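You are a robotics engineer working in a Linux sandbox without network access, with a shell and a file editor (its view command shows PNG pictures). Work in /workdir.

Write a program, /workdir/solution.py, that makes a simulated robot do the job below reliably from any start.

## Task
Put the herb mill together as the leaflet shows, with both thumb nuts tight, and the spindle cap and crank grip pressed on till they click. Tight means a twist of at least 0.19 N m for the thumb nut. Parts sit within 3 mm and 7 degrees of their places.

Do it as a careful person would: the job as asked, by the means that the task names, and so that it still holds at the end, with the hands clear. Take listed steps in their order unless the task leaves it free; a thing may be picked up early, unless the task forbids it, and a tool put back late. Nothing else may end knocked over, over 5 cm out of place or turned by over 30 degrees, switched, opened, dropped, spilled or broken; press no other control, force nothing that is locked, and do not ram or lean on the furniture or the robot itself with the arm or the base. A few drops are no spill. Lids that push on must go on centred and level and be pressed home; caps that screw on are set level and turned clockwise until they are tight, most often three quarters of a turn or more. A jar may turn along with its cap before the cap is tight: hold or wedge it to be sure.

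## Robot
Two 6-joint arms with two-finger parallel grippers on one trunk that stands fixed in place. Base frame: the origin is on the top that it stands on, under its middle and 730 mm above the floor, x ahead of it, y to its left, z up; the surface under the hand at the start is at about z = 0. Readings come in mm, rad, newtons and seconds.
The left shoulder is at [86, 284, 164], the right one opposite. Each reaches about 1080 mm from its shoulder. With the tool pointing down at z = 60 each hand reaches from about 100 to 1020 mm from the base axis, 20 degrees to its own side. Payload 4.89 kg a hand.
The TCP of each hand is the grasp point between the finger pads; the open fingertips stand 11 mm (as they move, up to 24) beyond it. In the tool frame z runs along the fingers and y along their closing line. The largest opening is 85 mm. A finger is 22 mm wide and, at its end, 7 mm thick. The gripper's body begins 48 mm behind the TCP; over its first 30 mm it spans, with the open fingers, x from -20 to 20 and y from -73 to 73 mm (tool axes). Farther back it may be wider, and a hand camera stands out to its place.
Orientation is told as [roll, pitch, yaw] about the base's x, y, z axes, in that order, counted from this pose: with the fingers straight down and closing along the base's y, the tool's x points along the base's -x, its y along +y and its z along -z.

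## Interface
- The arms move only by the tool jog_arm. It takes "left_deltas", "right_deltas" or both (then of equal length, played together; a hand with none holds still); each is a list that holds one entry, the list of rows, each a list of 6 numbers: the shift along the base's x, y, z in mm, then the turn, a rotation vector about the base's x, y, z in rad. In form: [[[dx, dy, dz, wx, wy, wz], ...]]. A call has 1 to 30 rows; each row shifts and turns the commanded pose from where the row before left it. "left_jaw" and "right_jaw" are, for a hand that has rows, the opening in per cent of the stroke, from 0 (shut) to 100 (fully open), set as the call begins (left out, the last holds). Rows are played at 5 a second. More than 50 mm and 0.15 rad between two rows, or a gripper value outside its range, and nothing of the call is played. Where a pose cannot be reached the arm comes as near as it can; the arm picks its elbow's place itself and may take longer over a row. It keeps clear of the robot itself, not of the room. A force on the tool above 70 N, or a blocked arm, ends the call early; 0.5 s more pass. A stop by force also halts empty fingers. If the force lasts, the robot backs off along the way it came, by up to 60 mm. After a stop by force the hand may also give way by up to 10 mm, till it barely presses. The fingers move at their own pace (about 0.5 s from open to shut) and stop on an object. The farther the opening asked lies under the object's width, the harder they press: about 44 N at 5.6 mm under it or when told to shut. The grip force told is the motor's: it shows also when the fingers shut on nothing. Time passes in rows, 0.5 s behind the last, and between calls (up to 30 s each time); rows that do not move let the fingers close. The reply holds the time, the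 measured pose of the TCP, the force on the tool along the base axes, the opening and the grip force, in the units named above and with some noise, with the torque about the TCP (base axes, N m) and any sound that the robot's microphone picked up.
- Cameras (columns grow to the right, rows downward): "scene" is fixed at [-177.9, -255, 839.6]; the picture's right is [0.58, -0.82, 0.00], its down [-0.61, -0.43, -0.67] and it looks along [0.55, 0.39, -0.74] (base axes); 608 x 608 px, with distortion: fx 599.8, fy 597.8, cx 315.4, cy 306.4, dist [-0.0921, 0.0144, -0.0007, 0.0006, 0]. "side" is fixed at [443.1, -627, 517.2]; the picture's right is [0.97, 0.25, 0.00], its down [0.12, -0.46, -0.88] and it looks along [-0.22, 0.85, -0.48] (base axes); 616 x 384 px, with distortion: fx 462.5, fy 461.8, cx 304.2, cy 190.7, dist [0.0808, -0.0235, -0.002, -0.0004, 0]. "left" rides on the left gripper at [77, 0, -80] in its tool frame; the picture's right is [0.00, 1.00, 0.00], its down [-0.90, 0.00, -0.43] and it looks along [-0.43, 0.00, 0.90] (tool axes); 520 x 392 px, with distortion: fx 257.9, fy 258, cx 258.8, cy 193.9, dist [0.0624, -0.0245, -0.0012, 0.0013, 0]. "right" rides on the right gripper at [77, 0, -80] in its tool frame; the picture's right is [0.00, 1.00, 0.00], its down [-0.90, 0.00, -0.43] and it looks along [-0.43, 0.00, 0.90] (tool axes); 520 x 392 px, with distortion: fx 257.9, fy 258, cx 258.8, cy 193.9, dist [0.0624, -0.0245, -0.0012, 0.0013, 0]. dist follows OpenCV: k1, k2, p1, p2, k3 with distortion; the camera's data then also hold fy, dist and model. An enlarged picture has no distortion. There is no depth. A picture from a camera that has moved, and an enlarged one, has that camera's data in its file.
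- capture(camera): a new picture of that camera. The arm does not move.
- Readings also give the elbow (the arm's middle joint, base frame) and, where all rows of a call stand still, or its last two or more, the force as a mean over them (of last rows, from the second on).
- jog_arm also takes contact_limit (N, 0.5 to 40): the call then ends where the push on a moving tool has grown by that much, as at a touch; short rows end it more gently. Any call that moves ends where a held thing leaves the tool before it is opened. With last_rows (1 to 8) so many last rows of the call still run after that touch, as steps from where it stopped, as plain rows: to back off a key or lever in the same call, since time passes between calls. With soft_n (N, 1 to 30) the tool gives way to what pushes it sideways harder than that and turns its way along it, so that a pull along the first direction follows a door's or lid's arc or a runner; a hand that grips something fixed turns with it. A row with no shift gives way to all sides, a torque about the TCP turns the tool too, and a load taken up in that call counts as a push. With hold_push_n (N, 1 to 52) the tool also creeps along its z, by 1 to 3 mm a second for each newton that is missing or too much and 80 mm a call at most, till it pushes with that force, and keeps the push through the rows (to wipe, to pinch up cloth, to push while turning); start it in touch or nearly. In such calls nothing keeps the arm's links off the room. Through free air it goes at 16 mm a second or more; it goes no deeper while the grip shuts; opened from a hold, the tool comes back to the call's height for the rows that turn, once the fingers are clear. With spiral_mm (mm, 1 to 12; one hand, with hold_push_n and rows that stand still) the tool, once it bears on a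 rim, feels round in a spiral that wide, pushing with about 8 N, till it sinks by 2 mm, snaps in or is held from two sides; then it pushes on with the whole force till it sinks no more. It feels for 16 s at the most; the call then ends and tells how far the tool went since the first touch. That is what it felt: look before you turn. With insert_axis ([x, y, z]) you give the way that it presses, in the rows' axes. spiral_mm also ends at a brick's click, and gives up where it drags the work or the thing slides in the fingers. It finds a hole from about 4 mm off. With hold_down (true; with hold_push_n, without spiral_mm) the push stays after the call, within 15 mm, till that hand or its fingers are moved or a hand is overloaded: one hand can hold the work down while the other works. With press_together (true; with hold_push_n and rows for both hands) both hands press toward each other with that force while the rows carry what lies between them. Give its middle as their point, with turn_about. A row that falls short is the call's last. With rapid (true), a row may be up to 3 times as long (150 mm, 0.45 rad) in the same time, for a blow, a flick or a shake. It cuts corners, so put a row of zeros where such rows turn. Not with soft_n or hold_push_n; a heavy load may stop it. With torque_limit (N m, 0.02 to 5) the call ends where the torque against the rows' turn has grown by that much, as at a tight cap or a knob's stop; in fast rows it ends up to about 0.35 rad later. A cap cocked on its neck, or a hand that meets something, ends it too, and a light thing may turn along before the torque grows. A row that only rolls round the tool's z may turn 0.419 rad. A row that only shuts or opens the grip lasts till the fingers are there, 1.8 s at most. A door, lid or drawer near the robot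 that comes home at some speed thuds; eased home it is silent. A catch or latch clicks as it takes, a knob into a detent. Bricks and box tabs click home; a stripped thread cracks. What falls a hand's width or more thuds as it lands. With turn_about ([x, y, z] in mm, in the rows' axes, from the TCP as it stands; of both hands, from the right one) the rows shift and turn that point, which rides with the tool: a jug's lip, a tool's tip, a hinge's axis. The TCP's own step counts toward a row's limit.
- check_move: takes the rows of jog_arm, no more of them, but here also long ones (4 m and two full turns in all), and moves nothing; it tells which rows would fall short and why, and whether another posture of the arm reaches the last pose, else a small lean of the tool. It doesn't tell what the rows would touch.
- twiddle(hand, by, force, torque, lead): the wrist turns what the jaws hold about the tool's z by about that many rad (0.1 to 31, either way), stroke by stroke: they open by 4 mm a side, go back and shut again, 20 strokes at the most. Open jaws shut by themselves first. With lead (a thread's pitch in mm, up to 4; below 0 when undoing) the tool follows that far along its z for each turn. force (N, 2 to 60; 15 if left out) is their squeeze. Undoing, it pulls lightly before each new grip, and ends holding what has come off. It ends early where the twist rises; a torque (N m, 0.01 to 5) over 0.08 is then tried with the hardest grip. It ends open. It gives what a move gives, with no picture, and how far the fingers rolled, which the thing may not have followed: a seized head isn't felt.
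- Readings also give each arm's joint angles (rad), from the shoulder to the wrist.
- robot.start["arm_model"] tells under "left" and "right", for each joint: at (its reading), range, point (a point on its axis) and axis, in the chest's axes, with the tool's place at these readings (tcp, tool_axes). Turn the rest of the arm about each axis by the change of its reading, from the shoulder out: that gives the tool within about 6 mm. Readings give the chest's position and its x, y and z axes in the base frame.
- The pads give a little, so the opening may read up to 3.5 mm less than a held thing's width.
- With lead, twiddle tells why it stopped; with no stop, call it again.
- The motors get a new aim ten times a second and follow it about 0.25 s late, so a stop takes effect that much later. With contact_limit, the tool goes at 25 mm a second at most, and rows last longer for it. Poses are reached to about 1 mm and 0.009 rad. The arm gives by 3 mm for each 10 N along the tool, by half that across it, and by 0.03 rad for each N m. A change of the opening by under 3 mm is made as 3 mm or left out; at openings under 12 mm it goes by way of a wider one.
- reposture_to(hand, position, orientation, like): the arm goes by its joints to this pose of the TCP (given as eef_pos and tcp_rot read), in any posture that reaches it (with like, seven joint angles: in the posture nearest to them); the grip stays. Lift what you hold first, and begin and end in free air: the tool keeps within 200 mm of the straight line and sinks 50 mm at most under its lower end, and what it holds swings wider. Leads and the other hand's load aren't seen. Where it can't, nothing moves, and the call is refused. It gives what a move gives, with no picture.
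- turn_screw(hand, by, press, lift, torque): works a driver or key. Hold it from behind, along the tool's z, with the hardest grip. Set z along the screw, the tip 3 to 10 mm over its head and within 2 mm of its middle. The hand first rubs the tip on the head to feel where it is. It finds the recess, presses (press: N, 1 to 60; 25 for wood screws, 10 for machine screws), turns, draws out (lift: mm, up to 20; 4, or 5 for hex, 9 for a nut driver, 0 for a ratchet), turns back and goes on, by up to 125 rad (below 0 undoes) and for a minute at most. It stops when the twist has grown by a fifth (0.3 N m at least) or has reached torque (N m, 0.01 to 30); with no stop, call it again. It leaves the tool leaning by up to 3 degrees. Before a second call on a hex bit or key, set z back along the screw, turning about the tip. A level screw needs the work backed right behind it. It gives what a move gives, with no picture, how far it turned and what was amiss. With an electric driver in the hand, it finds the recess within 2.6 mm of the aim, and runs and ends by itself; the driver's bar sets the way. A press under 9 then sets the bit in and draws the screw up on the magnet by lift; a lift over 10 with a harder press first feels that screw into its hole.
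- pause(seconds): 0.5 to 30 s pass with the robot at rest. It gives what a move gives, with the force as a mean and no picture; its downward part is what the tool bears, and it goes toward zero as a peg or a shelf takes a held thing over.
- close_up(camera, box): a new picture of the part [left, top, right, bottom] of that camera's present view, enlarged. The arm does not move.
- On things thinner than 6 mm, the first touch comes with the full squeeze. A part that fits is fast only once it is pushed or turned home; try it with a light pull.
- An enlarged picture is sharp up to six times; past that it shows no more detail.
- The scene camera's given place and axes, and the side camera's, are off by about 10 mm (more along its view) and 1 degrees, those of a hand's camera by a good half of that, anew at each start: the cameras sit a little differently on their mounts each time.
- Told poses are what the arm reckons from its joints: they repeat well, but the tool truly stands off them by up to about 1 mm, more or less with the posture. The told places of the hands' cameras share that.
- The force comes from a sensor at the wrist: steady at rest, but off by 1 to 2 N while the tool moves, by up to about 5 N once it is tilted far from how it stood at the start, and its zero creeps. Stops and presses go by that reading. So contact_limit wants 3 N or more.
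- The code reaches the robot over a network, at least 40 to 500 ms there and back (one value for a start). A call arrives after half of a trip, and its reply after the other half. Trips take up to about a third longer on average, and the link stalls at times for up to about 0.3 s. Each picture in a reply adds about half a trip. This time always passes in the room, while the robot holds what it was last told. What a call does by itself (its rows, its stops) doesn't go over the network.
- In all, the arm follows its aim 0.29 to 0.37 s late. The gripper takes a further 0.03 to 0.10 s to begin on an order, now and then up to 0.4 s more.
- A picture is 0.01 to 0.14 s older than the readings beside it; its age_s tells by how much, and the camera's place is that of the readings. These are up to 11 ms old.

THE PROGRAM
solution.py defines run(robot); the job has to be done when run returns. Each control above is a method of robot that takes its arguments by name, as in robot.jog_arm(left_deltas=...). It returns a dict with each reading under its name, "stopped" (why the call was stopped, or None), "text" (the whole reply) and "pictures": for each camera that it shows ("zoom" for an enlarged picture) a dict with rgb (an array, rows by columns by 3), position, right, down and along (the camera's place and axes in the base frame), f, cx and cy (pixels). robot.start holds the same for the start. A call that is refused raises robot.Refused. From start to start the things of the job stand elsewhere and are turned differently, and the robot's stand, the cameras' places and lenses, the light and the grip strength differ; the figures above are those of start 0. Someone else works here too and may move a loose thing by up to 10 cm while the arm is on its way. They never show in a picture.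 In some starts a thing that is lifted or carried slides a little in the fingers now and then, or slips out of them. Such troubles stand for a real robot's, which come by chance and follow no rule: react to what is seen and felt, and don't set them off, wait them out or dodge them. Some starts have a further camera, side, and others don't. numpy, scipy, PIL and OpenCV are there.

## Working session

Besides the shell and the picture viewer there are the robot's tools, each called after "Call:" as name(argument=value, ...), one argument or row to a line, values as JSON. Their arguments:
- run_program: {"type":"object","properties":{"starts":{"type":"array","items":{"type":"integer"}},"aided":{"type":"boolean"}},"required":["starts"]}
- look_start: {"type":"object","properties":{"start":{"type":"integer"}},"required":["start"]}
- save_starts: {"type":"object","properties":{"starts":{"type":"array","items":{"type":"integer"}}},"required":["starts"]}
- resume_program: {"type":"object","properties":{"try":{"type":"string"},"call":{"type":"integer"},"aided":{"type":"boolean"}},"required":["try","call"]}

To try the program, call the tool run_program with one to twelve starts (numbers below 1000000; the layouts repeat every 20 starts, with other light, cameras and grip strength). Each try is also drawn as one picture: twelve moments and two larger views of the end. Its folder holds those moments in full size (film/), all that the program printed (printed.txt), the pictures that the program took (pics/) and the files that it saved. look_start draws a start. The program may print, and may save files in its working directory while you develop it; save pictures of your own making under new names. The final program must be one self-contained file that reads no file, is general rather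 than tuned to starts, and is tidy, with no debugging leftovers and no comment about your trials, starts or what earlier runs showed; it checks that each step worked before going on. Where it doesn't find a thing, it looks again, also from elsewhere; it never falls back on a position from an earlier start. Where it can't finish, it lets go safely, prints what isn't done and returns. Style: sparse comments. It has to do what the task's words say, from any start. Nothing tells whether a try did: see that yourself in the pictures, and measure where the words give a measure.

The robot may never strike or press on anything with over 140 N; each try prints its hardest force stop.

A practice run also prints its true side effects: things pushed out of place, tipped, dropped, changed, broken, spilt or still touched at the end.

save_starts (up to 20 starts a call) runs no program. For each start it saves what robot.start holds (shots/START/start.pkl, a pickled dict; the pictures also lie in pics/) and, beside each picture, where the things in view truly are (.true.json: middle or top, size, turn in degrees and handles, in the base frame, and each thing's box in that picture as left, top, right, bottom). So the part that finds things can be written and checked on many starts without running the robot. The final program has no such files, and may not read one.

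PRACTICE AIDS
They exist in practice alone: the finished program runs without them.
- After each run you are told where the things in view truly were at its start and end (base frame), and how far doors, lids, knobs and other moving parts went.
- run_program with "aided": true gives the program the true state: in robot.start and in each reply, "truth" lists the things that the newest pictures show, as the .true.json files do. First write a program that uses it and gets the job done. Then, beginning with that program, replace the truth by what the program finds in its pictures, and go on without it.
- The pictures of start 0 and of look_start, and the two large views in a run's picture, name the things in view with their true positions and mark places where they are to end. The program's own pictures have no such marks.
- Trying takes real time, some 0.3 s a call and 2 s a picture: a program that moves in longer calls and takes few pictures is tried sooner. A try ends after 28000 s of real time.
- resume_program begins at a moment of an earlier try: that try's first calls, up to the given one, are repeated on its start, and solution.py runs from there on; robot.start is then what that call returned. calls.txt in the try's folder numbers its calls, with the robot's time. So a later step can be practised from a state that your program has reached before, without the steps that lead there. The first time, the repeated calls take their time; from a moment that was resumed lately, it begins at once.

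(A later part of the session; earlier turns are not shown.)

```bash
        self.check_hold()

    def check_hold(self):
        """Measures how the load sits in the fingers; one that hangs askew is set down to be taken afresh."""
        hand, part = self.hand, self.hand.load
        view = hand.look(around(part.shape, part.pose, 7), skip=(part,))
        tool = view.blockers[0][0]
        guess = tool @ hand.grasp
        axes = flat(*apply(guess, hand.grip.point)[:2], yaw_of(tool @ FLIP), apply(guess, hand.grip.point)[2] + 6)
        play, swing = 2.0 * (part is not self.spindle), 1.5 * (part.kind in ("drawer", "hopper", "crank"))
        pose, quality = locate(part.shape, [view], guess, [play, 0, 0, 0, 0, swing],
                               [play, play / 2, 0.4, 0, 0, swing], axes)
        slid, better = locate(part.shape, [view], raised(guess, -10), [play, 0, 13, 0, 7 * play, 0],
                              [play, play / 2, 13, 0, 7 * play, swing], axes)
        if better > quality + 0.12:
            pose, quality = slid, better
        hand.grasp = inv(tool) @ pose
        part.pose = hand.pose @ hand.grasp
        if part is not self.spindle and (quality < 0.25 or tilt_of(part.pose) > 2.5):
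            self.set_down()
            raise Failed(f"the {part.kind} has shifted in the fingers")

    def set_down(self, accept=None):
        """Stands the load on a free spot of the table, out of the way of the work."""
        hand, part, room = self.hand, self.hand.load, self.room
        spots = np.array([flat(x, y, yaw, self.table) for x in range(200, 520, 30) for y in range(-130, 400, 30)
                          for yaw in range(0, 360, 45)])
        with room.supposing(room.things + self.reserved):
            balls = placed(spots, part.shape.balls[::3])
            clear = np.minimum(room.thing_gaps(balls, (part,)), room.fixed_gaps(balls))
        effort = 0.04 * (norm(spots[:, :2, 3] - (340, 110)) + norm(spots[:, :2, 3] - part.pose[:2, 3]))
        effort += [abs(wrap(yaw_of(spot) - yaw_of(part.pose))) / 40 for spot in spots]
        order = np.argsort(effort - np.minimum(clear, 55))
        spots = spots[order[clear[order] > 15]]
        spots = spots[hand.slack(spots @ inv(hand.grasp), hand.opening + 12, hand.carried, margin=5) > 0]
        spots = list(islice(filter(accept, spots), 6))
        goal = spots[hand.travel([raised(spot, 25) @ inv(hand.grasp) for spot in spots])] @ inv(hand.grasp)
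        hand.move(raised(goal, -3), 3.0, contact_limit=4)
        hand.let_go()
        part.pose = flat(*part.pose[:2, 3], yaw_of(part.pose), self.table)
        hand.rise(30)


E
sed -i 's/from itertools import product/from itertools import islice, product/' src/a_geom.py
cat > src/h_job.py <<'E'
# ---------------------------------------------------------------- the assembly

SPINDLE_FOOT = 48.0
SPINDLE_TOP = SPINDLE_FOOT + SPINDLE_LENGTH
CRANK_Z = SPINDLE_FOOT + SPINDLE_SHOULDER
NUT_TWIST, PRESS = 0.28, 30.0


class Seat(NamedTuple):
    place: tuple    # in the housing's frame
    entry: float    # height of the part's foot where it can first touch
    free: float     # how far above its place the part may stop and still count as put on


SEATS = {
    "drawer": Seat((0, FRONT_Y, FLOOR_Z), 0, 0),
    "spindle": Seat((0, 0, SPINDLE_FOOT), BUSH_TOP, 4),
    "spring": Seat((0, 0, BUSH_TOP), SPINDLE_TOP, 2),
    "cone": Seat((0, 0, 78), SPINDLE_TOP, 2),
    "ring": Seat((0, 0, 60), SPINDLE_TOP, 2),
    "hopper": Seat((0, 0, 90.1), SPINDLE_TOP, 2),
    "nut": Seat((STUD_X, 0, 93.6), STUD_TOP, 8),
    "crank": Seat((0, 0, CRANK_Z), SPINDLE_TOP, 2),
    "cap": Seat((0, 0, CRANK_Z + 12), SPINDLE_TOP, 6),
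    "grip": Seat((PIN_X, 0, CRANK_Z + 4.8), CRANK_Z + PIN_TOP, 10),
}
DRAWER_OUT, DRAWER_IN, KNOB = -87.0, -41.0, 26.0


class Assembly(Bench):
    def place_of(self, part, housing=None):
        """Where the part belongs, going by the things that it sits on."""
        housing = self.housing.pose if housing is None else housing
        x, y, z = SEATS[part.kind].place
        if part.kind == "nut" and self.all("nut").index(part):
            x = -x
        place, crank = housing @ shift(x, y, z), self.all("crank")[0]
        if part.kind == "grip" and crank.fitted:
            place[:2, 3] = apply(crank.pose, (PIN_X, 0, PIN_TOP))[:2]
        elif SEATS[part.kind].entry == SPINDLE_TOP and self.spindle.fitted:
            place[:2, 3] = apply(self.spindle.pose, (0, 0, SPINDLE_LENGTH))[:2]
        return level(place)

    def seatings(self, part, grasp, opening, housing=None):
        """Pairs (tool pose at the start of the way in, at its end) that have room, the easiest first."""
        hand, seat, place = self.hand, SEATS[part.kind], self.place_of(part, housing)
        step = SYMMETRY.get(part.kind, 15)
        ends = np.array([place @ turn(yaw) @ inv(grasp) for yaw in range(0, 360, step)])
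        if part.kind == "drawer":
            starts, ends = (place @ shift(0, y, 2) @ inv(place) @ ends for y in (DRAWER_OUT, DRAWER_IN))
        else:
            starts = raised(ends, seat.entry + 6 - seat.place[2])
        if seat.entry == SPINDLE_TOP:
            ends = raised(ends, max(place[2, 3] - seat.place[2] + SPINDLE_TOP + 1.5 - PALM - ends[0, 2, 3], 0))
        slack = np.minimum(hand.slack(starts, opening, (part, grasp), margin=0),
                           hand.slack(ends, opening + 12, skip=(part, self.spindle), margin=0))
        effort = [abs(wrap(yaw_of(end @ FLIP) - hand.yaw)) / 30 for end in ends] - np.minimum(slack, 12)
        return [(starts[index], ends[index]) for index in np.argsort(effort) if slack[index] > 0]

    def fitting_picks(self, part):
        """The ways to take the part from which it can go straight into its place."""
        return self.picks(part, GRIPS[part.kind][:1], PITCHES[:7] if part is self.spindle else (0,),
                          lambda pick: self.seatings(part, inv(pick.pose) @ part.pose, pick.grip.width))

    def is_handy(self, part, pose):
        """Whether the part, standing at the pose, is out of the way and can be taken beside the growing mill."""
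        trial, others = Thing(part.kind, pose), [thing for thing in self.room.things if thing is not part]
        with self.room.supposing(self.reserved[:1] if part.kind == "drawer" else self.reserved):
            if self.room.thing_gaps(placed(pose, part.shape.balls)) < 5:
                return False
        with self.room.supposing(others + self.reserved[:1] * (part.kind != "drawer")):
            home = tool_pose(self.hand.arm.shoulder + (290, -220, 120), 0)
            return any(self.hand.route(home, pick.hover, pick.opening)
                       for pick in islice(self.picks(trial, GRIPS[part.kind][:1], (0,)), 4))

    def bring_out(self, part):
        self.lift(part, self.picks(part, GRIPS[part.kind], PITCHES))
        self.set_down(lambda spot: self.is_handy(part, spot))

    def fetch(self, part):
        if self.hand.load is part:
            return
        first = next(self.fitting_picks(part), None) if part.known else None
        self.find(part, first and yaw_of(first.pose @ FLIP))
        if part is not self.spindle and next(self.fitting_picks(part), None) is None:
            self.bring_out(part)
            self.find(part)
        self.lift(part, self.fitting_picks(part))

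    def is_workable(self, site):
        """Whether the hand would get at every place of the mill with the housing standing there."""
        hand, room = self.hand, self.room
        fixed = [thing for thing in room.things if thing.kind in ("stand", "spindle", "packet")]
        with room.supposing(fixed):
            balls = placed(site, SHAPES["mill"].balls[::5])
            if min(room.fixed_gaps(balls) - 4, room.thing_gaps(balls) - 4) < 0:
                return False
        with room.supposing(fixed + [Thing("housing", site)]):
            for x, z in ((-STUD_X, 130), (STUD_X, 130), (0, 110), (0, 200), (PIN_X, 180)):
                poses = [site @ tool_pose((x, 0, z), yaw) for yaw in range(0, 360, 30)]
                if np.sum(hand.slack(poses, 40, skip=room.things[-1:], margin=2) > 0) < 9:
                    return False
            drawer, grip = Thing("drawer", np.eye(4)), GRIPS["drawer"][0]
            return (any(self.seatings(drawer, inv(grip_pose(np.eye(4), grip, yaw)), grip.width, site)
                        for yaw in grip.yaws)
                    and next(self.picks(self.spindle, GRIPS["spindle"], PITCHES[:7]), None) is not None)

    def choose_site(self):
        """The workable pose for the housing that is nearest to where it stands."""
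        moves = sorted(product(range(-140, 141, 10), range(-140, 141, 10), (0, -12, 12, -24, 24)),
                       key=lambda move: np.hypot(*move[:2]) + abs(move[2]) + 100 * (np.hypot(*move[:2]) > 42))
        for x, y, yaw in moves:
            site = shift(x, y) @ level(self.housing.pose) @ turn(yaw)
            onward = shift(*3 * unit(np.array([x, y, 0.0]))) @ site
            if self.is_workable(site):
                return onward if self.is_workable(onward) else site
        raise Failed("there is no room to work round the housing")

    def clear_site(self):
        """Moves aside the parts that are in the way or hard to get at, and shifts the housing if it must."""
        self.find(self.housing)
        self.measure_mill()
        site = self.choose_site()
        self.reserved = [Thing("mill", site), Thing("way", site)]
        for part in self.room.things:
            if part.kind in SEATS and part is not self.spindle and part.known and not self.is_handy(part, part.pose):
                self.find(part)
                self.bring_out(part)
        if np.abs(site - self.housing.pose).max() > 0.2 and not self.is_workable(level(self.housing.pose)):
            self.slide_housing(site)
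        return self.is_workable(level(self.housing.pose))

    def slide_housing(self, site):
        hand, housing = self.hand, self.housing
        self.find(housing)
        self.take(housing, self.picks(housing, GRIPS["housing"], PITCHES[:5], lambda pick: hand.slack(
            [site @ inv(housing.pose) @ pick.pose], pick.opening, skip=(housing,), margin=3)[0] > 0))
        hand.move(site @ inv(hand.grasp), 3.0, still=2, contact_limit=25)
        hand.let_go(8)
        hand.rise(50)
        self.find(housing)

    def measure_mill(self):
        """Measures the housing and the spindle's top from straight above."""
        hand, housing, spindle = self.hand, self.housing, self.spindle
        for _ in range(2):
            points = apply(housing.pose, np.r_[CORNERS * (72, 42, 0) + (0, 0, 66), [(0, 0, SPINDLE_TOP)]])
            hand.go_and_see(points, 120)
            view = hand.look(around(housing.shape, housing.pose, 3), skip=(housing,))
            pose, quality = locate(housing.shape, [view], housing.pose, [5, 5, 0, 0, 0, 3], [5, 5, 0.7, 0, 0, 3])
            before = housing.pose
            if quality > LOOKS["housing"].least:
                housing.pose, self.table = pose, pose[2, 3]
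            else:
                housing.known = False
                self.find(housing)
            for part in self.room.things:
                if part.fitted:
                    part.pose = housing.pose @ inv(before) @ part.pose
            if quality > LOOKS["housing"].least:
                break
        if spindle.fitted and not self.all("crank")[0].fitted:
            guess = housing.pose @ shift(z=SPINDLE_FOOT) @ turn(wrap(yaw_of(inv(housing.pose) @ spindle.pose), 90))
            view = hand.look(apply(guess, CORNERS * 9 + (0, 0, SPINDLE_LENGTH)), skip=(spindle,))
            pose, quality = locate(spindle.shape, [view], guess, [0, 0, 0, 1.6, 1.6, 45], [0.2, 0.2, 0.3, 2, 2, 45])
            if quality < 0.45:
                raise Failed("the spindle's top is not where it should be")
            spindle.pose = pose

    def is_seated(self, part):
        """Looks for the part at its place, from aside and from above, and measures the mill anew."""
        hand, drawer = self.hand, part.kind == "drawer"
        place = self.place_of(part)
        part.pose, part.known, part.fitted = place, True, False
        points = around(part.shape, place, 8)
        points = points[apply(inv(place), points)[:, 1] < 10] if drawer else points[points[:, 2] > 60]
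        hand.go_and_see(points, 140, 0.45, yaw_of(place) + 90 if drawer else None, 4.0 if drawer else 1.0)
        views = [hand.look(points, skip=(part,))]
        self.measure_mill()
        views.append(hand.look(points, skip=(part,)))
        place, swing = self.place_of(part), {"spindle": 45, "crank": 20, "hopper": 2}.get(part.kind, 0)
        spans = [1.5, 3, 0, 0, 0, 1] if drawer else [1.5, 1.5, 2.5, 0, 0, swing]
        pose, quality = locate(part.shape, views, place, spans, np.add(spans, (0, 0, 0.3, 0.7, 0.7, 0)))
        spans = [2, 25, 0, 0, 0, 2] if drawer else [2.5, 2.5, 30, 0, 0, swing]
        other, better = locate(part.shape, views, place @ (shift(y=-24) if drawer else shift(z=29)), spans,
                               np.add(spans, (0, 0, 0.3, 3, 3, 0)))
        if better > quality + 0.1:
            pose, quality = other, better
        part.pose, part.known = pose, quality > 0.3
        off = inv(place) @ pose
        part.fitted = bool(part.known and norm(off[:3, 3]) < 2.4 and tilt_of(off) < 4)
        return part.fitted

    def is_on_mill(self, part):
        off = (inv(self.place_of(part)) @ part.pose)[:3, 3]
        if part is self.hand.load or not part.known:
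            return False
        return abs(off[0]) < 4 and (-50 < off[1] < 4 if part.kind == "drawer" else abs(off[1]) < 4 and off[2] > -4)

    def approach(self, part):
        """Carries the part to where its way in begins; returns the tool's pose at the end of that way."""
        hand, housing = self.hand, self.housing
        self.fetch(part)
        ways = self.seatings(part, hand.grasp, hand.opening)
        over = 20 * (part.kind == "drawer")
        start, _ = ways[hand.travel([raised(start, over) for start, _ in ways])]
        self.check_hold()
        view = hand.look(around(housing.shape, housing.pose, 3), skip=(housing,))
        if len(view.edges(housing.shape, housing.pose)[0]) > 30:
            pose, quality = locate(housing.shape, [view], housing.pose, [4, 4, 0, 0, 0, 2])
            if quality < 0.3:
                hand.rise(20)
                self.measure_mill()
                raise Failed("the mill has been moved")
        start, end = min(self.seatings(part, hand.grasp, hand.opening), key=lambda way: np.abs(way[0] - start).sum(),
                         default=(None, None))
        if start is None:
            raise Failed(f"there is no room to put the {part.kind} on")
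        hand.settle(start)
        return end

    def lower(self, part, end):
        """Lowers the part, feeling round for the hole wherever it catches."""
        hand, free = self.hand, SEATS[part.kind].free
        for _ in range(4):
            hand.move(raised(hand.aim, end[2, 3] - 1 - hand.aim[2, 3]), 3.0, contact_limit=4)
            caught = hand.pose[2, 3]
            if caught < end[2, 3] + free:
                return
            hand.play([hand.aim] * 2, hold_push_n=6, spiral_mm=3, insert_axis=[0, 0, -1])
            if hand.pose[2, 3] < end[2, 3] + free:
                return
            if hand.pose[2, 3] > caught - 1.5:
                break
        hand.rise(10)
        self.check_hold()
        self.measure_mill()
        raise Failed(f"the {part.kind} did not go on")

    def slip_on(self, part):
        self.lower(part, self.approach(part))
        self.hand.let_go()
        self.hand.rise(30)

    def slide_in(self, drawer):
        hand = self.hand
        if not self.is_on_mill(drawer):
            end = self.approach(drawer)
            start = hand.aim
            if hand.move(end, 4.0, contact_limit=5) and norm((hand.pose - end)[:3, 3]) > 8:
                hand.move(start, 8.0)
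                raise Failed("the drawer did not go into its opening")
            hand.move(raised(hand.aim, -4), 1.5, contact_limit=3)
            hand.let_go(10)
            hand.rise(45)
        place = self.place_of(drawer)
        out = (inv(place) @ drawer.pose)[1, 3]
        starts = [place @ tool_pose((0, out - KNOB - 18, 34), yaw) for yaw in ACROSS]
        start = starts[hand.travel([raised(pose, 30) for pose in starts], 0)]
        if hand.move(start, 6.0, contact_limit=5):
            raise Failed("the fingers did not get behind the drawer's knob")
        hand.move(shift(*place[:3, 1] * (10 - out)) @ start, 4.0, contact_limit=5)
        hand.move(shift(*place[:3, 1] * -10) @ hand.aim)
        drawer.pose = place
        hand.rise(50)

    def screw_on(self, nut):
        hand = self.hand
        if not self.is_on_mill(nut):
            self.lower(nut, self.approach(nut))
            hand.let_go()
        else:
            hand.travel([pick.hover for pick in islice(self.picks(nut, GRIPS["nut"], (0,)), 8)], 37)
        grip, stud, stops = GRIPS["nut"][0]._replace(point=(0, 0, 13)), self.place_of(nut), 0
        height = grip_pose(nut.pose, grip, 0)[2, 3]
        for _ in range(12):
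            hand.settle(tool_pose((*stud[:2, 3], height), hand.yaw))
            hand.read(self.robot.twiddle(hand=hand.side, by=12.5, force=15, torque=NUT_TWIST, lead=1.0))
            hand.lose_aim()
            stops = stops + 1 if "torque" in (hand.reply["stopped"] or "") else 0
            height = max(hand.pose[2, 3], grip_pose(stud, grip, 0)[2, 3])
            if stops == 2:
                break
        nut.pose = stud
        hand.rise(40)
        if stops < 2:
            raise Failed("the nut did not come tight")

    def press_on(self, part):
        hand = self.hand
        self.lower(part, self.approach(part))
        for force in (12, 20, PRESS):
            hand.play([hand.aim] * 5, hold_push_n=force)
            if "click" in hand.reply["text"]:
                break
        hand.let_go()
        hand.rise(30)

    def attempt(self, action, times=6):
        """Repeats the action until it reports success, getting the hand clear after each mishap."""
        for _ in range(times):
            try:
                if action():
                    return
                trouble = "it did not check out"
            except (Failed, self.robot.Refused) as mishap:
                trouble = mishap
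                self.back_off()
            print("Trying again:", trouble)
        raise Failed(trouble)

    def back_off(self):
        try:
            self.hand.rise()
        except (Failed, self.robot.Refused):
            self.hand.lose_aim()

    def fit(self, part, put_on):
        def once():
            put_on(part)
            return self.is_seated(part)

        self.attempt(once)

    def steps(self):
        yield "looking over the table", lambda: (self.measure_room(), self.survey())
        yield "making room", lambda: self.attempt(self.clear_site, 8)
        ways = {"drawer": self.slide_in, "nut": self.screw_on, "cap": self.press_on, "grip": self.press_on}
        for kind in SEATS:
            for part in self.all(kind):
                yield f"fitting the {kind}", partial(self.fit, part, ways.get(kind, self.slip_on))

    def stand_clear(self):
        hand = self.hand
        try:
            if hand.load:
                self.set_down()
            hand.travel([tool_pose(hand.arm.shoulder + (x, -120, 150), 0) for x in (340, 300, 400)], STROKE)
        except (Failed, self.robot.Refused) as mishap:
            print("The hand could not be parked:", mishap)


def run(robot):
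    assembly = Assembly(robot)
    steps = list(assembly.steps())
    for index, (name, action) in enumerate(steps):
        try:
            action()
        except (Failed, robot.Refused) as trouble:
            print(f"Stopped while {name}: {trouble}. Not done:", ", ".join(name for name, _ in steps[index:]))
            break
    else:
        print("The herb mill is together.")
    assembly.stand_clear()
E
sed -i 's/from functools import cached_property/from functools import cached_property, partial/' src/a_geom.py
cat > dev/log.py <<'E'


# ---- dev logging
import pickle, time, sys, traceback
np.set_printoptions(suppress=True, precision=1, linewidth=220)
KINDS = {'mill housing': 'housing', 'catch drawer': 'drawer', 'spindle stand': 'stand', 'spindle': 'spindle', 'burr spring': 'spring', 'cone burr': 'cone', 'ring burr': 'ring', 'hopper': 'hopper', 'thumb nut': 'nut', 'crank': 'crank', 'spindle cap': 'cap', 'crank grip': 'grip'}
KNOWN = ('clock', 'left_', 'right_', 'chest', 'left joints', 'right joints', 'hardest press', 'stops so far')
LOG = open('log.txt', 'w'); SHOTS = []; NAMES = {id(v): k for k, v in SHAPES.items()}
def log(*a): print(*a, file=LOG, flush=True)
def six(p): return np.r_[p[:3, 3], np.degrees(rotvec(p))]
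def callers(n=2, k=3):
    out = []; f = sys._getframe(n)
    while f and len(out) < k:
        if f.f_code.co_name not in ('play', 'move', '<lambda>', '<genexpr>', '<listcomp>', 'wrapped', 'once', 'attempt', 'zoom', 'view'): out.append(f.f_code.co_name)
        f = f.f_back
    return '<'.join(out)
class Proxy:
    def __init__(s, robot):
        s._r = robot; s.n = 0; s.start = robot.start; s.Refused = robot.Refused; s.seen = {}; s.t = 0
    def __getattr__(s, name):
        f = getattr(s._r, name)
        def call(**k):
            s.n += 1
            try: r = f(**k)
            except s.Refused as e: log(f'#{s.n} REFUSED {name} {e} {callers()}'); raise
            x = ' | '.join(x for x in r['text'].split('\n') if x.strip() and not x.startswith(KNOWN)).replace('the force on the tool changed by as much as was asked; the commanded pose now lies on the row\'s line, as far along as the tool got', 'TOUCH')
            if name in ('jog_arm', 'twiddle'):
                h = 'right' if 'right_deltas' in k else 'left'; s.t = r['clock']
                o = {a: b for a, b in k.items() if 'deltas' not in a and a not in ('hand', 'insert_axis')}
                log(f"#{s.n} t{r['clock']:.0f} {callers()} {h[0]} {np.array(r[h + '_eef_pos'])} {np.degrees(r[h + '_tcp_rot']).round()} w{r[h + '_gripper_width']} g{r[h + '_grip_force']:.0f} F{np.array(r[h + '_ft_force']).round()} {' '.join(f'{a}={b:.3g}' for a, b in o.items())} {x[:330]}")
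            elif name == 'check_move' and 'fall short' in x: log(f'#{s.n} CHECK {callers()} {x[:200]}')
            for o in r.get('truth') or ():
                if o['name'] in KINDS and o['name'] != 'thumb nut' or o['name'] == 'thumb nut':
                    now = (tuple(o['centre']), o.get('yaw'), o.get('tilt'))
                    old = s.seen.setdefault(o['name'], [])
                    if not any(norm(np.subtract(now[0], p[0])) < 1.9 and abs(wrap((now[1] or 0) - (p[1] or 0))) < 3 and abs((now[2] or 0) - (p[2] or 0)) < 3 for p in old):
                        old.append(now); log(f"      TRUTH {KINDS[o['name']]} {o['centre']} yaw {o.get('yaw')} tilt {o.get('tilt')} z {o.get('foot_top_z')}")
            return r
        return call
_locate = locate
def locate(shape, views, guess, spans, sigmas=None, axes=None):
    pose, q = _locate(shape, views, guess, spans, sigmas, axes)
    who = callers(2, 2)
    if not who.startswith(('candidates', 'find_leaflet', 'calibrate')):
        kind = NAMES.get(id(shape), '?'); d = six(inv(guess) @ pose)
        log(f"   fit{len(SHOTS)} {who} {kind} q{q:.2f} d{d} at {pose[:3, 3]} yaw {yaw_of(pose):.1f}")
        SHOTS.append(dict(tag=f'{who} {kind} q{q:.2f}', kind=kind, pose=pose, guess=guess, spans=spans, sigmas=sigmas, axes=axes, views=[pack(v) for v in views]))
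    return pose, q
def pack(v):
    if not hasattr(v, 'packed'): v.packed = dict(jpg=cv2.imencode('.jpg', v.rgb, [1, 97])[1], f=v.focal, cx=v.centre[0], cy=v.centre[1], pose=v.pose, blockers=[(p, NAMES.get(id(s)) or s.blocks[0][1]) for p, s in v.blockers])
    return v.packed
_candidates = candidates
def candidates(kind, views, low, high, is_free):
    fits = _candidates(kind, views, low, high, is_free)
    log(f'   candidates {kind}', ' '.join(f'{q:.2f}@{p[0, 3]:.0f},{p[1, 3]:.0f}' for p, q in fits[:4]))
    SHOTS.append(dict(tag='candidates ' + kind, kind=kind, pose=fits[0][0] if fits else np.eye(4), low=low, high=high, views=[pack(v) for v in views]))
    return fits
def traced(cls, *names):
    for name in names:
        def make(f, name):
            def wrapped(self, *a, **k):
                log(f"== {name} {getattr(a[0], 'kind', '') if a else ''}")
                try: r = f(self, *a, **k)
                except Failed as e: log(f'!! {name}: {e}'); raise
                if name in ('is_seated', 'choose_site'): log('   ->', r if name == 'is_seated' else six(inv(self.housing.pose) @ r))
                return r
            return wrapped
        setattr(cls, name, make(getattr(cls, name), name))
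traced(Assembly, 'survey', 'clear_site', 'choose_site', 'bring_out', 'slide_housing', 'set_down', 'slip_on', 'slide_in', 'screw_on', 'press_on', 'is_seated', 'stand_clear')
_run = run
def run(robot):
    t = time.time(); robot = Proxy(robot)
    try: _run(robot)
    except Exception: log(traceback.format_exc()); raise
    finally:
        pickle.dump(SHOTS, open('fits.pkl', 'wb')); log('real', round(time.time() - t), 'cpu', round(time.process_time()))
E
cat > dev/fits.py <<'E'
"""python3 dev/fits.py RUN ncols scale idx... : fitted outlines of logged fits"""
from lib import *
def fits(run): return pickle.load(open(run+'/fits.pkl','rb'))
def unpack(p):
    bl=[(P,SHAPES[k] if isinstance(k,str) else fingers_shape(2*(abs(k)-3.7))) for P,k in p['blockers']]
    return View(dict(p,rgb=cv2.imdecode(p['jpg'],1)),p['pose'],bl)
if __name__=='__main__':
    S=fits(sys.argv[1]);ims=[];lab=[]
    for a in sys.argv[4:]:
        raw=a.endswith('r');s=S[int(a.rstrip('r'))]
        for p in s['views']: ims.append(overlay(unpack(p),[] if raw else [(SHAPES[s['kind']],s['pose'])]));lab.append(a+' '+s['tag'])
    mont(ims,int(sys.argv[2]),'/workdir/v/m.png',lab,float(sys.argv[3]))
E
dev/mk.sh dev/log.py; python3 -m pyflakes solution.py 2>/dev/null | head; awk 'length>120' src/*.py | wc -l
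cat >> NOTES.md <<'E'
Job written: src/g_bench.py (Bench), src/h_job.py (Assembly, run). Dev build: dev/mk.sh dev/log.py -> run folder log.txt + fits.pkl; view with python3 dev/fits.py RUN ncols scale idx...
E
```

```text
3
```

```bash
cd /workdir && ls && wc -l src/* dev/*.py && cat dev/mk.sh
```

```text
__pycache__
dev
pics
runs
shots
solution.py
src
start0
v
    80 src/a_geom.py
   221 src/b_shapes.py
   163 src/c_vision.py
   132 src/d_room.py
   261 src/e_hand.py
    95 src/f_survey.py
   230 src/g_bench.py
   354 src/h_job.py
    25 dev/cal1.py
    31 dev/cal2.py
    11 dev/cal3.py
    20 dev/cal4.py
    31 dev/cal5.py
    15 dev/cal6.py
    56 dev/cal7.py
    26 dev/det.py
    43 dev/e1.py
    45 dev/e2.py
    25 dev/e3.py
    41 dev/e4.py
    26 dev/e5.py
    48 dev/e6.py
    20 dev/e7.py
    26 dev/e8.py
    42 dev/e9.py
    39 dev/fake.py
    12 dev/fits.py
    63 dev/harness.py
    22 dev/leaf.py
    13 dev/lib.py
    76 dev/log.py
    12 dev/mont.py
     9 dev/ov.py
    22 dev/room.py
    32 dev/s1.py
    13 dev/sheet.py
    14 dev/shots.py
    14 dev/starts.py
    18 dev/t1.py
     8 dev/t2.py
     6 dev/t3.py
    87 dev/vis0.py
    87 dev/xl2.py
    64 dev/xlib.py
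  2678 total
#!/bin/bash
cd /workdir; cat src/*.py "$@" > solution.py; python3 -m py_compile solution.py
```

```bash
cd /workdir && cat src/a_geom* src/b_shapes*
```

```text
"""Assembles the herb mill. Lengths are in mm; poses are 4 x 4 matrices in the base frame."""
from contextlib import contextmanager
from functools import cached_property, partial
from itertools import islice, product
from typing import NamedTuple

import cv2
import numpy as np
from scipy.spatial.transform import Rotation

# ---------------------------------------------------------------- geometry

EX, EY, EZ = np.eye(3)
DOWN = np.diag([-1.0, 1.0, -1.0])
CORNERS = np.array([(x, y, z) for x in (-1, 1) for y in (-1, 1) for z in (-1, 1)], float)


def rot(vector):
    return Rotation.from_rotvec(vector).as_matrix()


def rotvec(matrix):
    return Rotation.from_matrix(matrix[:3, :3]).as_rotvec()


def frame(position=(0, 0, 0), matrix=np.eye(3)):
    pose = np.eye(4)
    pose[:3, :3], pose[:3, 3] = matrix, position
    return pose


def shift(x=0.0, y=0.0, z=0.0):
    return frame((x, y, z))


def turn(degrees, axis=EZ):
    return frame(matrix=rot(np.radians(degrees) * axis))


def flat(x, y, yaw=0.0, z=0.0):
    return shift(x, y, z) @ turn(yaw)


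def raised(pose, height):
    return shift(z=height) @ pose


def inv(pose):
    return frame(-pose[:3, :3].T @ pose[:3, 3], pose[:3, :3].T)


def apply(pose, points):
    return np.asarray(points, float) @ pose[:3, :3].T + pose[:3, 3]


def yaw_of(pose):
    return np.degrees(np.arctan2(pose[1, 0] - pose[0, 1], pose[0, 0] + pose[1, 1]))


def tilt_of(pose):
    return np.degrees(np.arccos(np.clip(pose[2, 2], -1, 1)))


def wrap(angle, period=360.0):
    return (angle + period / 2) % period - period / 2


def norm(vectors):
    return np.linalg.norm(vectors, axis=-1)


def unit(vectors):
    return vectors / np.maximum(norm(vectors), 1e-9)[..., None]


def spokes(count):
    angles = np.arange(count) * 2 * np.pi / count
    return np.c_[np.cos(angles), np.sin(angles), np.zeros(count)]


# ---------------------------------------------------------------- what things look like


class Shape:
    """A thing's visible edges, and the convex solids that hide edges and that the arms avoid."""

    def __init__(self, spacing=2.0):
        self.spacing = spacing
        self.points, self.tangents = np.zeros((0, 3)), np.zeros((0, 3))
        self.solids, self.cones, self.blocks = [], [], []

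    def add(self, points, tangents):
        self.points = np.r_[self.points, points]
        self.tangents = np.r_[self.tangents, np.broadcast_to(tangents, points.shape)]
        return self

    def line(self, start, end, least=3):
        start, end = np.array(start, float), np.array(end, float)
        count = max(least, int(norm(end - start) / self.spacing))
        share = 0.04 + 0.92 * (np.arange(count)[:, None] + 0.5) / count
        return self.add(start + share * (end - start), unit(end - start))

    def polygon(self, corners, z):
        for start, end in zip(corners, corners[1:] + corners[:1]):
            self.line((*start, z), (*end, z))
        return self

    def rectangle(self, half_x, y0, y1, z):
        return self.polygon([(-half_x, y0), (half_x, y0), (half_x, y1), (-half_x, y1)], z)

    def circle(self, radius, z, x=0.0):
        out = spokes(max(17, int(2 * np.pi * radius / self.spacing)))
        return self.add(out * radius + (x, 0, z), np.cross(EZ, out))

    def box(self, xs, ys, zs):
        low, high = np.sort(np.array([xs, ys, zs], float)).T
        self.solids.append((np.r_[np.eye(3), -np.eye(3)], np.r_[high, -low]))
        self.blocks.append([*(low + high) / 2, *(high - low) / 2, 0.0])
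        return self

    def lathe(self, profile, x=0.0):
        """A turned body from (radius, height) pairs; its outline depends on the point of view."""
        out = spokes(20)
        for (r0, z0), (r1, z1) in zip(profile, profile[1:]):
            normals = unit(out - (r1 - r0) / (z1 - z0) * EZ)
            offsets = np.sum(normals * (out * r0 * 0.988 + (x, 0, z0)), 1)
            self.solids.append((np.r_[normals, [EZ, -EZ]], np.r_[offsets, z1 + 0.2, 0.2 - z0]))
            self.cones.append((x, r0, z0, r1, z1))
            self.blocks.append([x, 0, (z0 + z1) / 2, 0, 0, (z1 - z0) / 2, max(r0, r1)])
        return self

    def hides(self, points, eye):
        hidden = np.zeros(len(points), bool)
        for normals, offsets in self.solids:
            rate = (eye - points) @ normals.T
            cut = (offsets - 0.35 - points @ normals.T) / np.where(rate == 0, 1e-12, rate)
            enter = np.where(rate < 0, cut, 0).max(1).clip(0)
            hidden |= enter < np.where(rate >= 0, cut, 1).min(1).clip(None, 1)
        return hidden

    def outline(self, eye):
        """Points and directions of the edges that can be seen from the eye."""
        edges = Shape(self.spacing).add(self.points, self.tangents)
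        for x, r0, z0, r1, z1 in self.cones:
            dx, dy, dz = eye - (x, 0, z0)
            cosine = (r0 + (r1 - r0) / (z1 - z0) * dz) / max(np.hypot(dx, dy), 1e-6)
            if abs(cosine) < 0.85:
                for angle in np.arctan2(dy, dx) + np.array([-1, 1]) * np.arccos(cosine):
                    out = np.array([np.cos(angle), np.sin(angle), 0])
                    edges.line(out * r0 + (x, 0, z0), out * r1 + (x, 0, z1), 1)
        seen = ~self.hides(edges.points, eye)
        return edges.points[seen], edges.tangents[seen]

    @cached_property
    def height(self):
        return max(block[2] + block[5] for block in self.blocks)

    @cached_property
    def balls(self):
        """Spheres (x, y, z, radius) that roughly fill the shape."""
        balls = []
        for *centre, hx, hy, hz, radius in self.blocks:
            half = np.array([hx + radius, hy + radius, hz])
            size = np.clip(half.min(), 3.0, 9.0)
            reach = np.maximum(half - size, 0)
            axes = [np.linspace(-r, r, int(np.ceil(r / 9)) + 1) for r in reach]
            grid = np.stack(np.meshgrid(*axes), -1).reshape(-1, 3)
            if radius:
                grid[:, :2] *= np.minimum(1, reach[0] / np.maximum(norm(grid[:, :2]), 1e-9))[:, None]
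            balls.append(np.c_[grid + centre, np.full(len(grid), size)])
        return np.concatenate(balls)


STUD_X, STUD_TOP, PIN_X, PIN_TOP = 62.0, 104.0, 70.2, 19.0
BUSH_TOP, FRONT_Y, FLOOR_Z = 66.2, -44.8, 10.0
SPINDLE_LENGTH, SPINDLE_SHOULDER, SPINDLE_IN_STAND = 109.0, 88.2, 4.0
PAD_LENGTH = 37.6
LEAFLET_LEAN, LEAFLET_HALF, LEAFLET_TOP = np.radians(59.0), 211.0, 266.0


def fingertip(opening):
    """How far the fingertips stand beyond the TCP."""
    return np.sqrt(57.0 ** 2 - (opening / 2 - 6) ** 2) - 32.8


def pads_shape(opening):
    shape, tip = Shape(1.6), fingertip(opening)
    root = tip - PAD_LENGTH
    for side in (-1, 1):
        face, inner, outer = side * (opening / 2 + np.array([0, 1.57, 6.62]))
        shape.line((-11.02, face, root), (-11.02, face, tip - 4.8)).line((-6.2, face, tip), (6.2, face, tip), 10)
        shape.line((11.02, inner, root), (11.02, inner, tip - 4.8))
        shape.line((11.02, outer, root), (11.02, outer, tip - 4.8))
        shape.line((11.02, inner, root), (11.02, outer, root), 7).line((11.02, face, root), (-11.02, face, root), 6)
        shape.line((9.42, face, tip - 1.23), (9.42, outer, tip - 1.23), 7)
    return shape


def fingers_shape(opening):
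    shape, tip = Shape(), fingertip(opening)
    for side in (-1, 1):
        face = side * (opening / 2 - 0.3)
        shape.box((-11.8, 11.8), (face, face + side * 8), (tip - PAD_LENGTH, tip + 0.3))
        shape.box((-9, 9), (face, face + side * 16), (tip - PAD_LENGTH, tip - 3))
        shape.box((-19, 19), (face + side, face + side * 45), (-90, tip - PAD_LENGTH - 1))
    return shape


def housing_shape():
    shape = Shape(4.0).rectangle(75, -47, 47, 66).rectangle(80, -80, 55, 0).rectangle(79.8, -79.8, 54.8, 7.7)
    shape.box((-80, 80), (-80, 55), (0, FLOOR_Z)).box((-70, 70), (-44.7, 44.7), (0, 52))
    shape.box((-75, 75), (-47, 47), (52, 66))
    shape.spacing = 2.0
    shape.circle(25.65, 66).circle(9.03, BUSH_TOP).circle(5.5, BUSH_TOP)
    for x in (-STUD_X, STUD_X):
        shape.circle(7.5, 90.1, x).lathe([(7.5, 66), (7.5, 90.1)], x).lathe([(3, 90.1), (3, STUD_TOP)], x)
    return shape


def drawer_shape():
    shape = Shape(3.0).rectangle(27.7, 0.6, 79, 31).rectangle(24.2, 3.9, 75.7, 31)
    shape.spacing = 2.0
    shape.rectangle(29.8, -7.4, 0, 38).rectangle(29.8, -7.4, 0, 0)
    for x in (-8, 8):
        shape.line((x, -25, 19), (x, -13.5, 19))
    shape.box((-27.7, 27.7), (0, 79), (0, 31)).box((-29.8, 29.8), (-7.4, 0), (0, 38))
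    return shape.box((-6, 6), (-26, -7.4), (13, 25))


def spindle_shape():
    shape = Shape(3.0).lathe([(4, 0), (4, SPINDLE_SHOULDER)]).circle(4, SPINDLE_SHOULDER).circle(4, 0.5)
    shape.spacing = 0.5
    shape.rectangle(2.25, -2.25, 2.25, SPINDLE_LENGTH).rectangle(2.8, -2.8, 2.8, SPINDLE_LENGTH - 0.5)
    return shape.box((-2.8, 2.8), (-2.8, 2.8), (SPINDLE_SHOULDER, SPINDLE_LENGTH - 0.5))


def stand_shape():
    shape = Shape(2.5).rectangle(27.3, -27.3, 27.3, 30).rectangle(27.4, -27.4, 27.4, 0).circle(4.8, 30)
    return shape.box((-27.4, 27.4), (-27.4, 27.4), (0, 30))


def hopper_shape():
    corners = [(74, -13), (74, 13), (60.2, 26.9), (-60.2, 26.9)]
    corners += [(-x, -y) for x, y in corners]
    shape = Shape(4.0).polygon(corners, 3.5).polygon(corners, 0)
    shape.box((-60, 60), (-26.9, 26.9), (0, 3.5)).box((-74, 74), (-13, 13), (0, 3.5))
    shape.spacing = 2.0
    shape.lathe([(21, 3.5), (30, 26), (30, 42)])
    for radius in (30, 26.95, 10.05, 4.65):
        shape.circle(radius, 42)
    for side in (-1, 1):
        shape.circle(4.1, 3.5, side * STUD_X)
        shape.line((side * 10, 4, 42), (side * 26, 4, 42)).line((side * 10, -4, 42), (side * 26, -4, 42))
    return shape


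def crank_shape():
    bar = [(10, -6.8), (79, -6.8), (79, 6.8), (10, 6.8)]
    shape = Shape(2.5).polygon(bar, 4.8).polygon(bar, 0).box((9, 79), (-6.8, 6.8), (0, 4.8))
    shape.spacing = 1.5
    shape.circle(10.75, 11.9).circle(10.75, 0).lathe([(10.75, 0), (10.75, 11.9)]).rectangle(3.3, -3.3, 3.3, 11.9)
    return shape.lathe([(3, 4.8), (3, PIN_TOP - 1)], PIN_X).circle(2.05, PIN_TOP, PIN_X)


def leaflet_shape():
    """The card's border and ruled lines; its origin is the middle of its lower edge."""
    shape, up = Shape(7.0), np.array([np.cos(LEAFLET_LEAN), 0, np.sin(LEAFLET_LEAN)])
    for height in (0, 93, 178, 263, 300):
        shape.line(height * up - 205 * EY, height * up + 205 * EY)
    for y in (-210, -100.5, 0, 100.5, 210):
        shape.line(y * EY, y * EY + 263 * up)
    return shape


def turned(profile, rims, spacing=1.5):
    shape = Shape(spacing).lathe(profile)
    for radius, z in rims:
        shape.circle(radius, z)
    return shape


SHAPES = {
    "housing": housing_shape(),
    "drawer": drawer_shape(),
    "stand": stand_shape(),
    "packet": Shape(2.5).rectangle(21, -35, 35, 20).rectangle(21, -35, 35, 0).box((-21, 21), (-35, 35), (0, 20)),
    "mill": Shape().box((-80, 80), (-80, 55), (0, 66)).box((-85, 85), (-30, 30), (66, 173)),
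    "way": Shape().box((-46, 46), (-165, -45), (0, 60)),
    "mount": Shape().lathe([(52, 0), (52, 45), (38, 46), (38, 92)]).box((-115, 72), (-28, 28), (90, 114)),
    "spindle": spindle_shape(),
    "spring": turned([(7.4, 1), (7.4, 11)], [(7.4, 10.5), (5.4, 10.5), (7.4, 1)], 1.0),
    "cone": turned([(15.6, 0), (15.6, 8), (8.7, 20)], [(15.6, 0), (8.7, 20), (4.25, 20)], 1.0),
    "ring": turned([(25, 0), (25, 30)], [(25, 30), (19.45, 30), (25, 0)], 2.0),
    "hopper": hopper_shape(),
    "nut": turned([(9, 0), (9, 7.5), (12.3, 7.9), (12.3, 22)], [(12.3, 22), (3.45, 22), (12.3, 7.9)], 1.2),
    "crank": crank_shape(),
    "cap": turned([(10, 0), (10, 12), (7, 15)], [(10, 0), (10, 12), (7, 15)], 1.2),
    "grip": turned([(9, 0), (13, 16), (13, 25), (11, 29), (6, 31)], [(9, 0), (13, 16), (13, 25), (11, 29)]),
}
```

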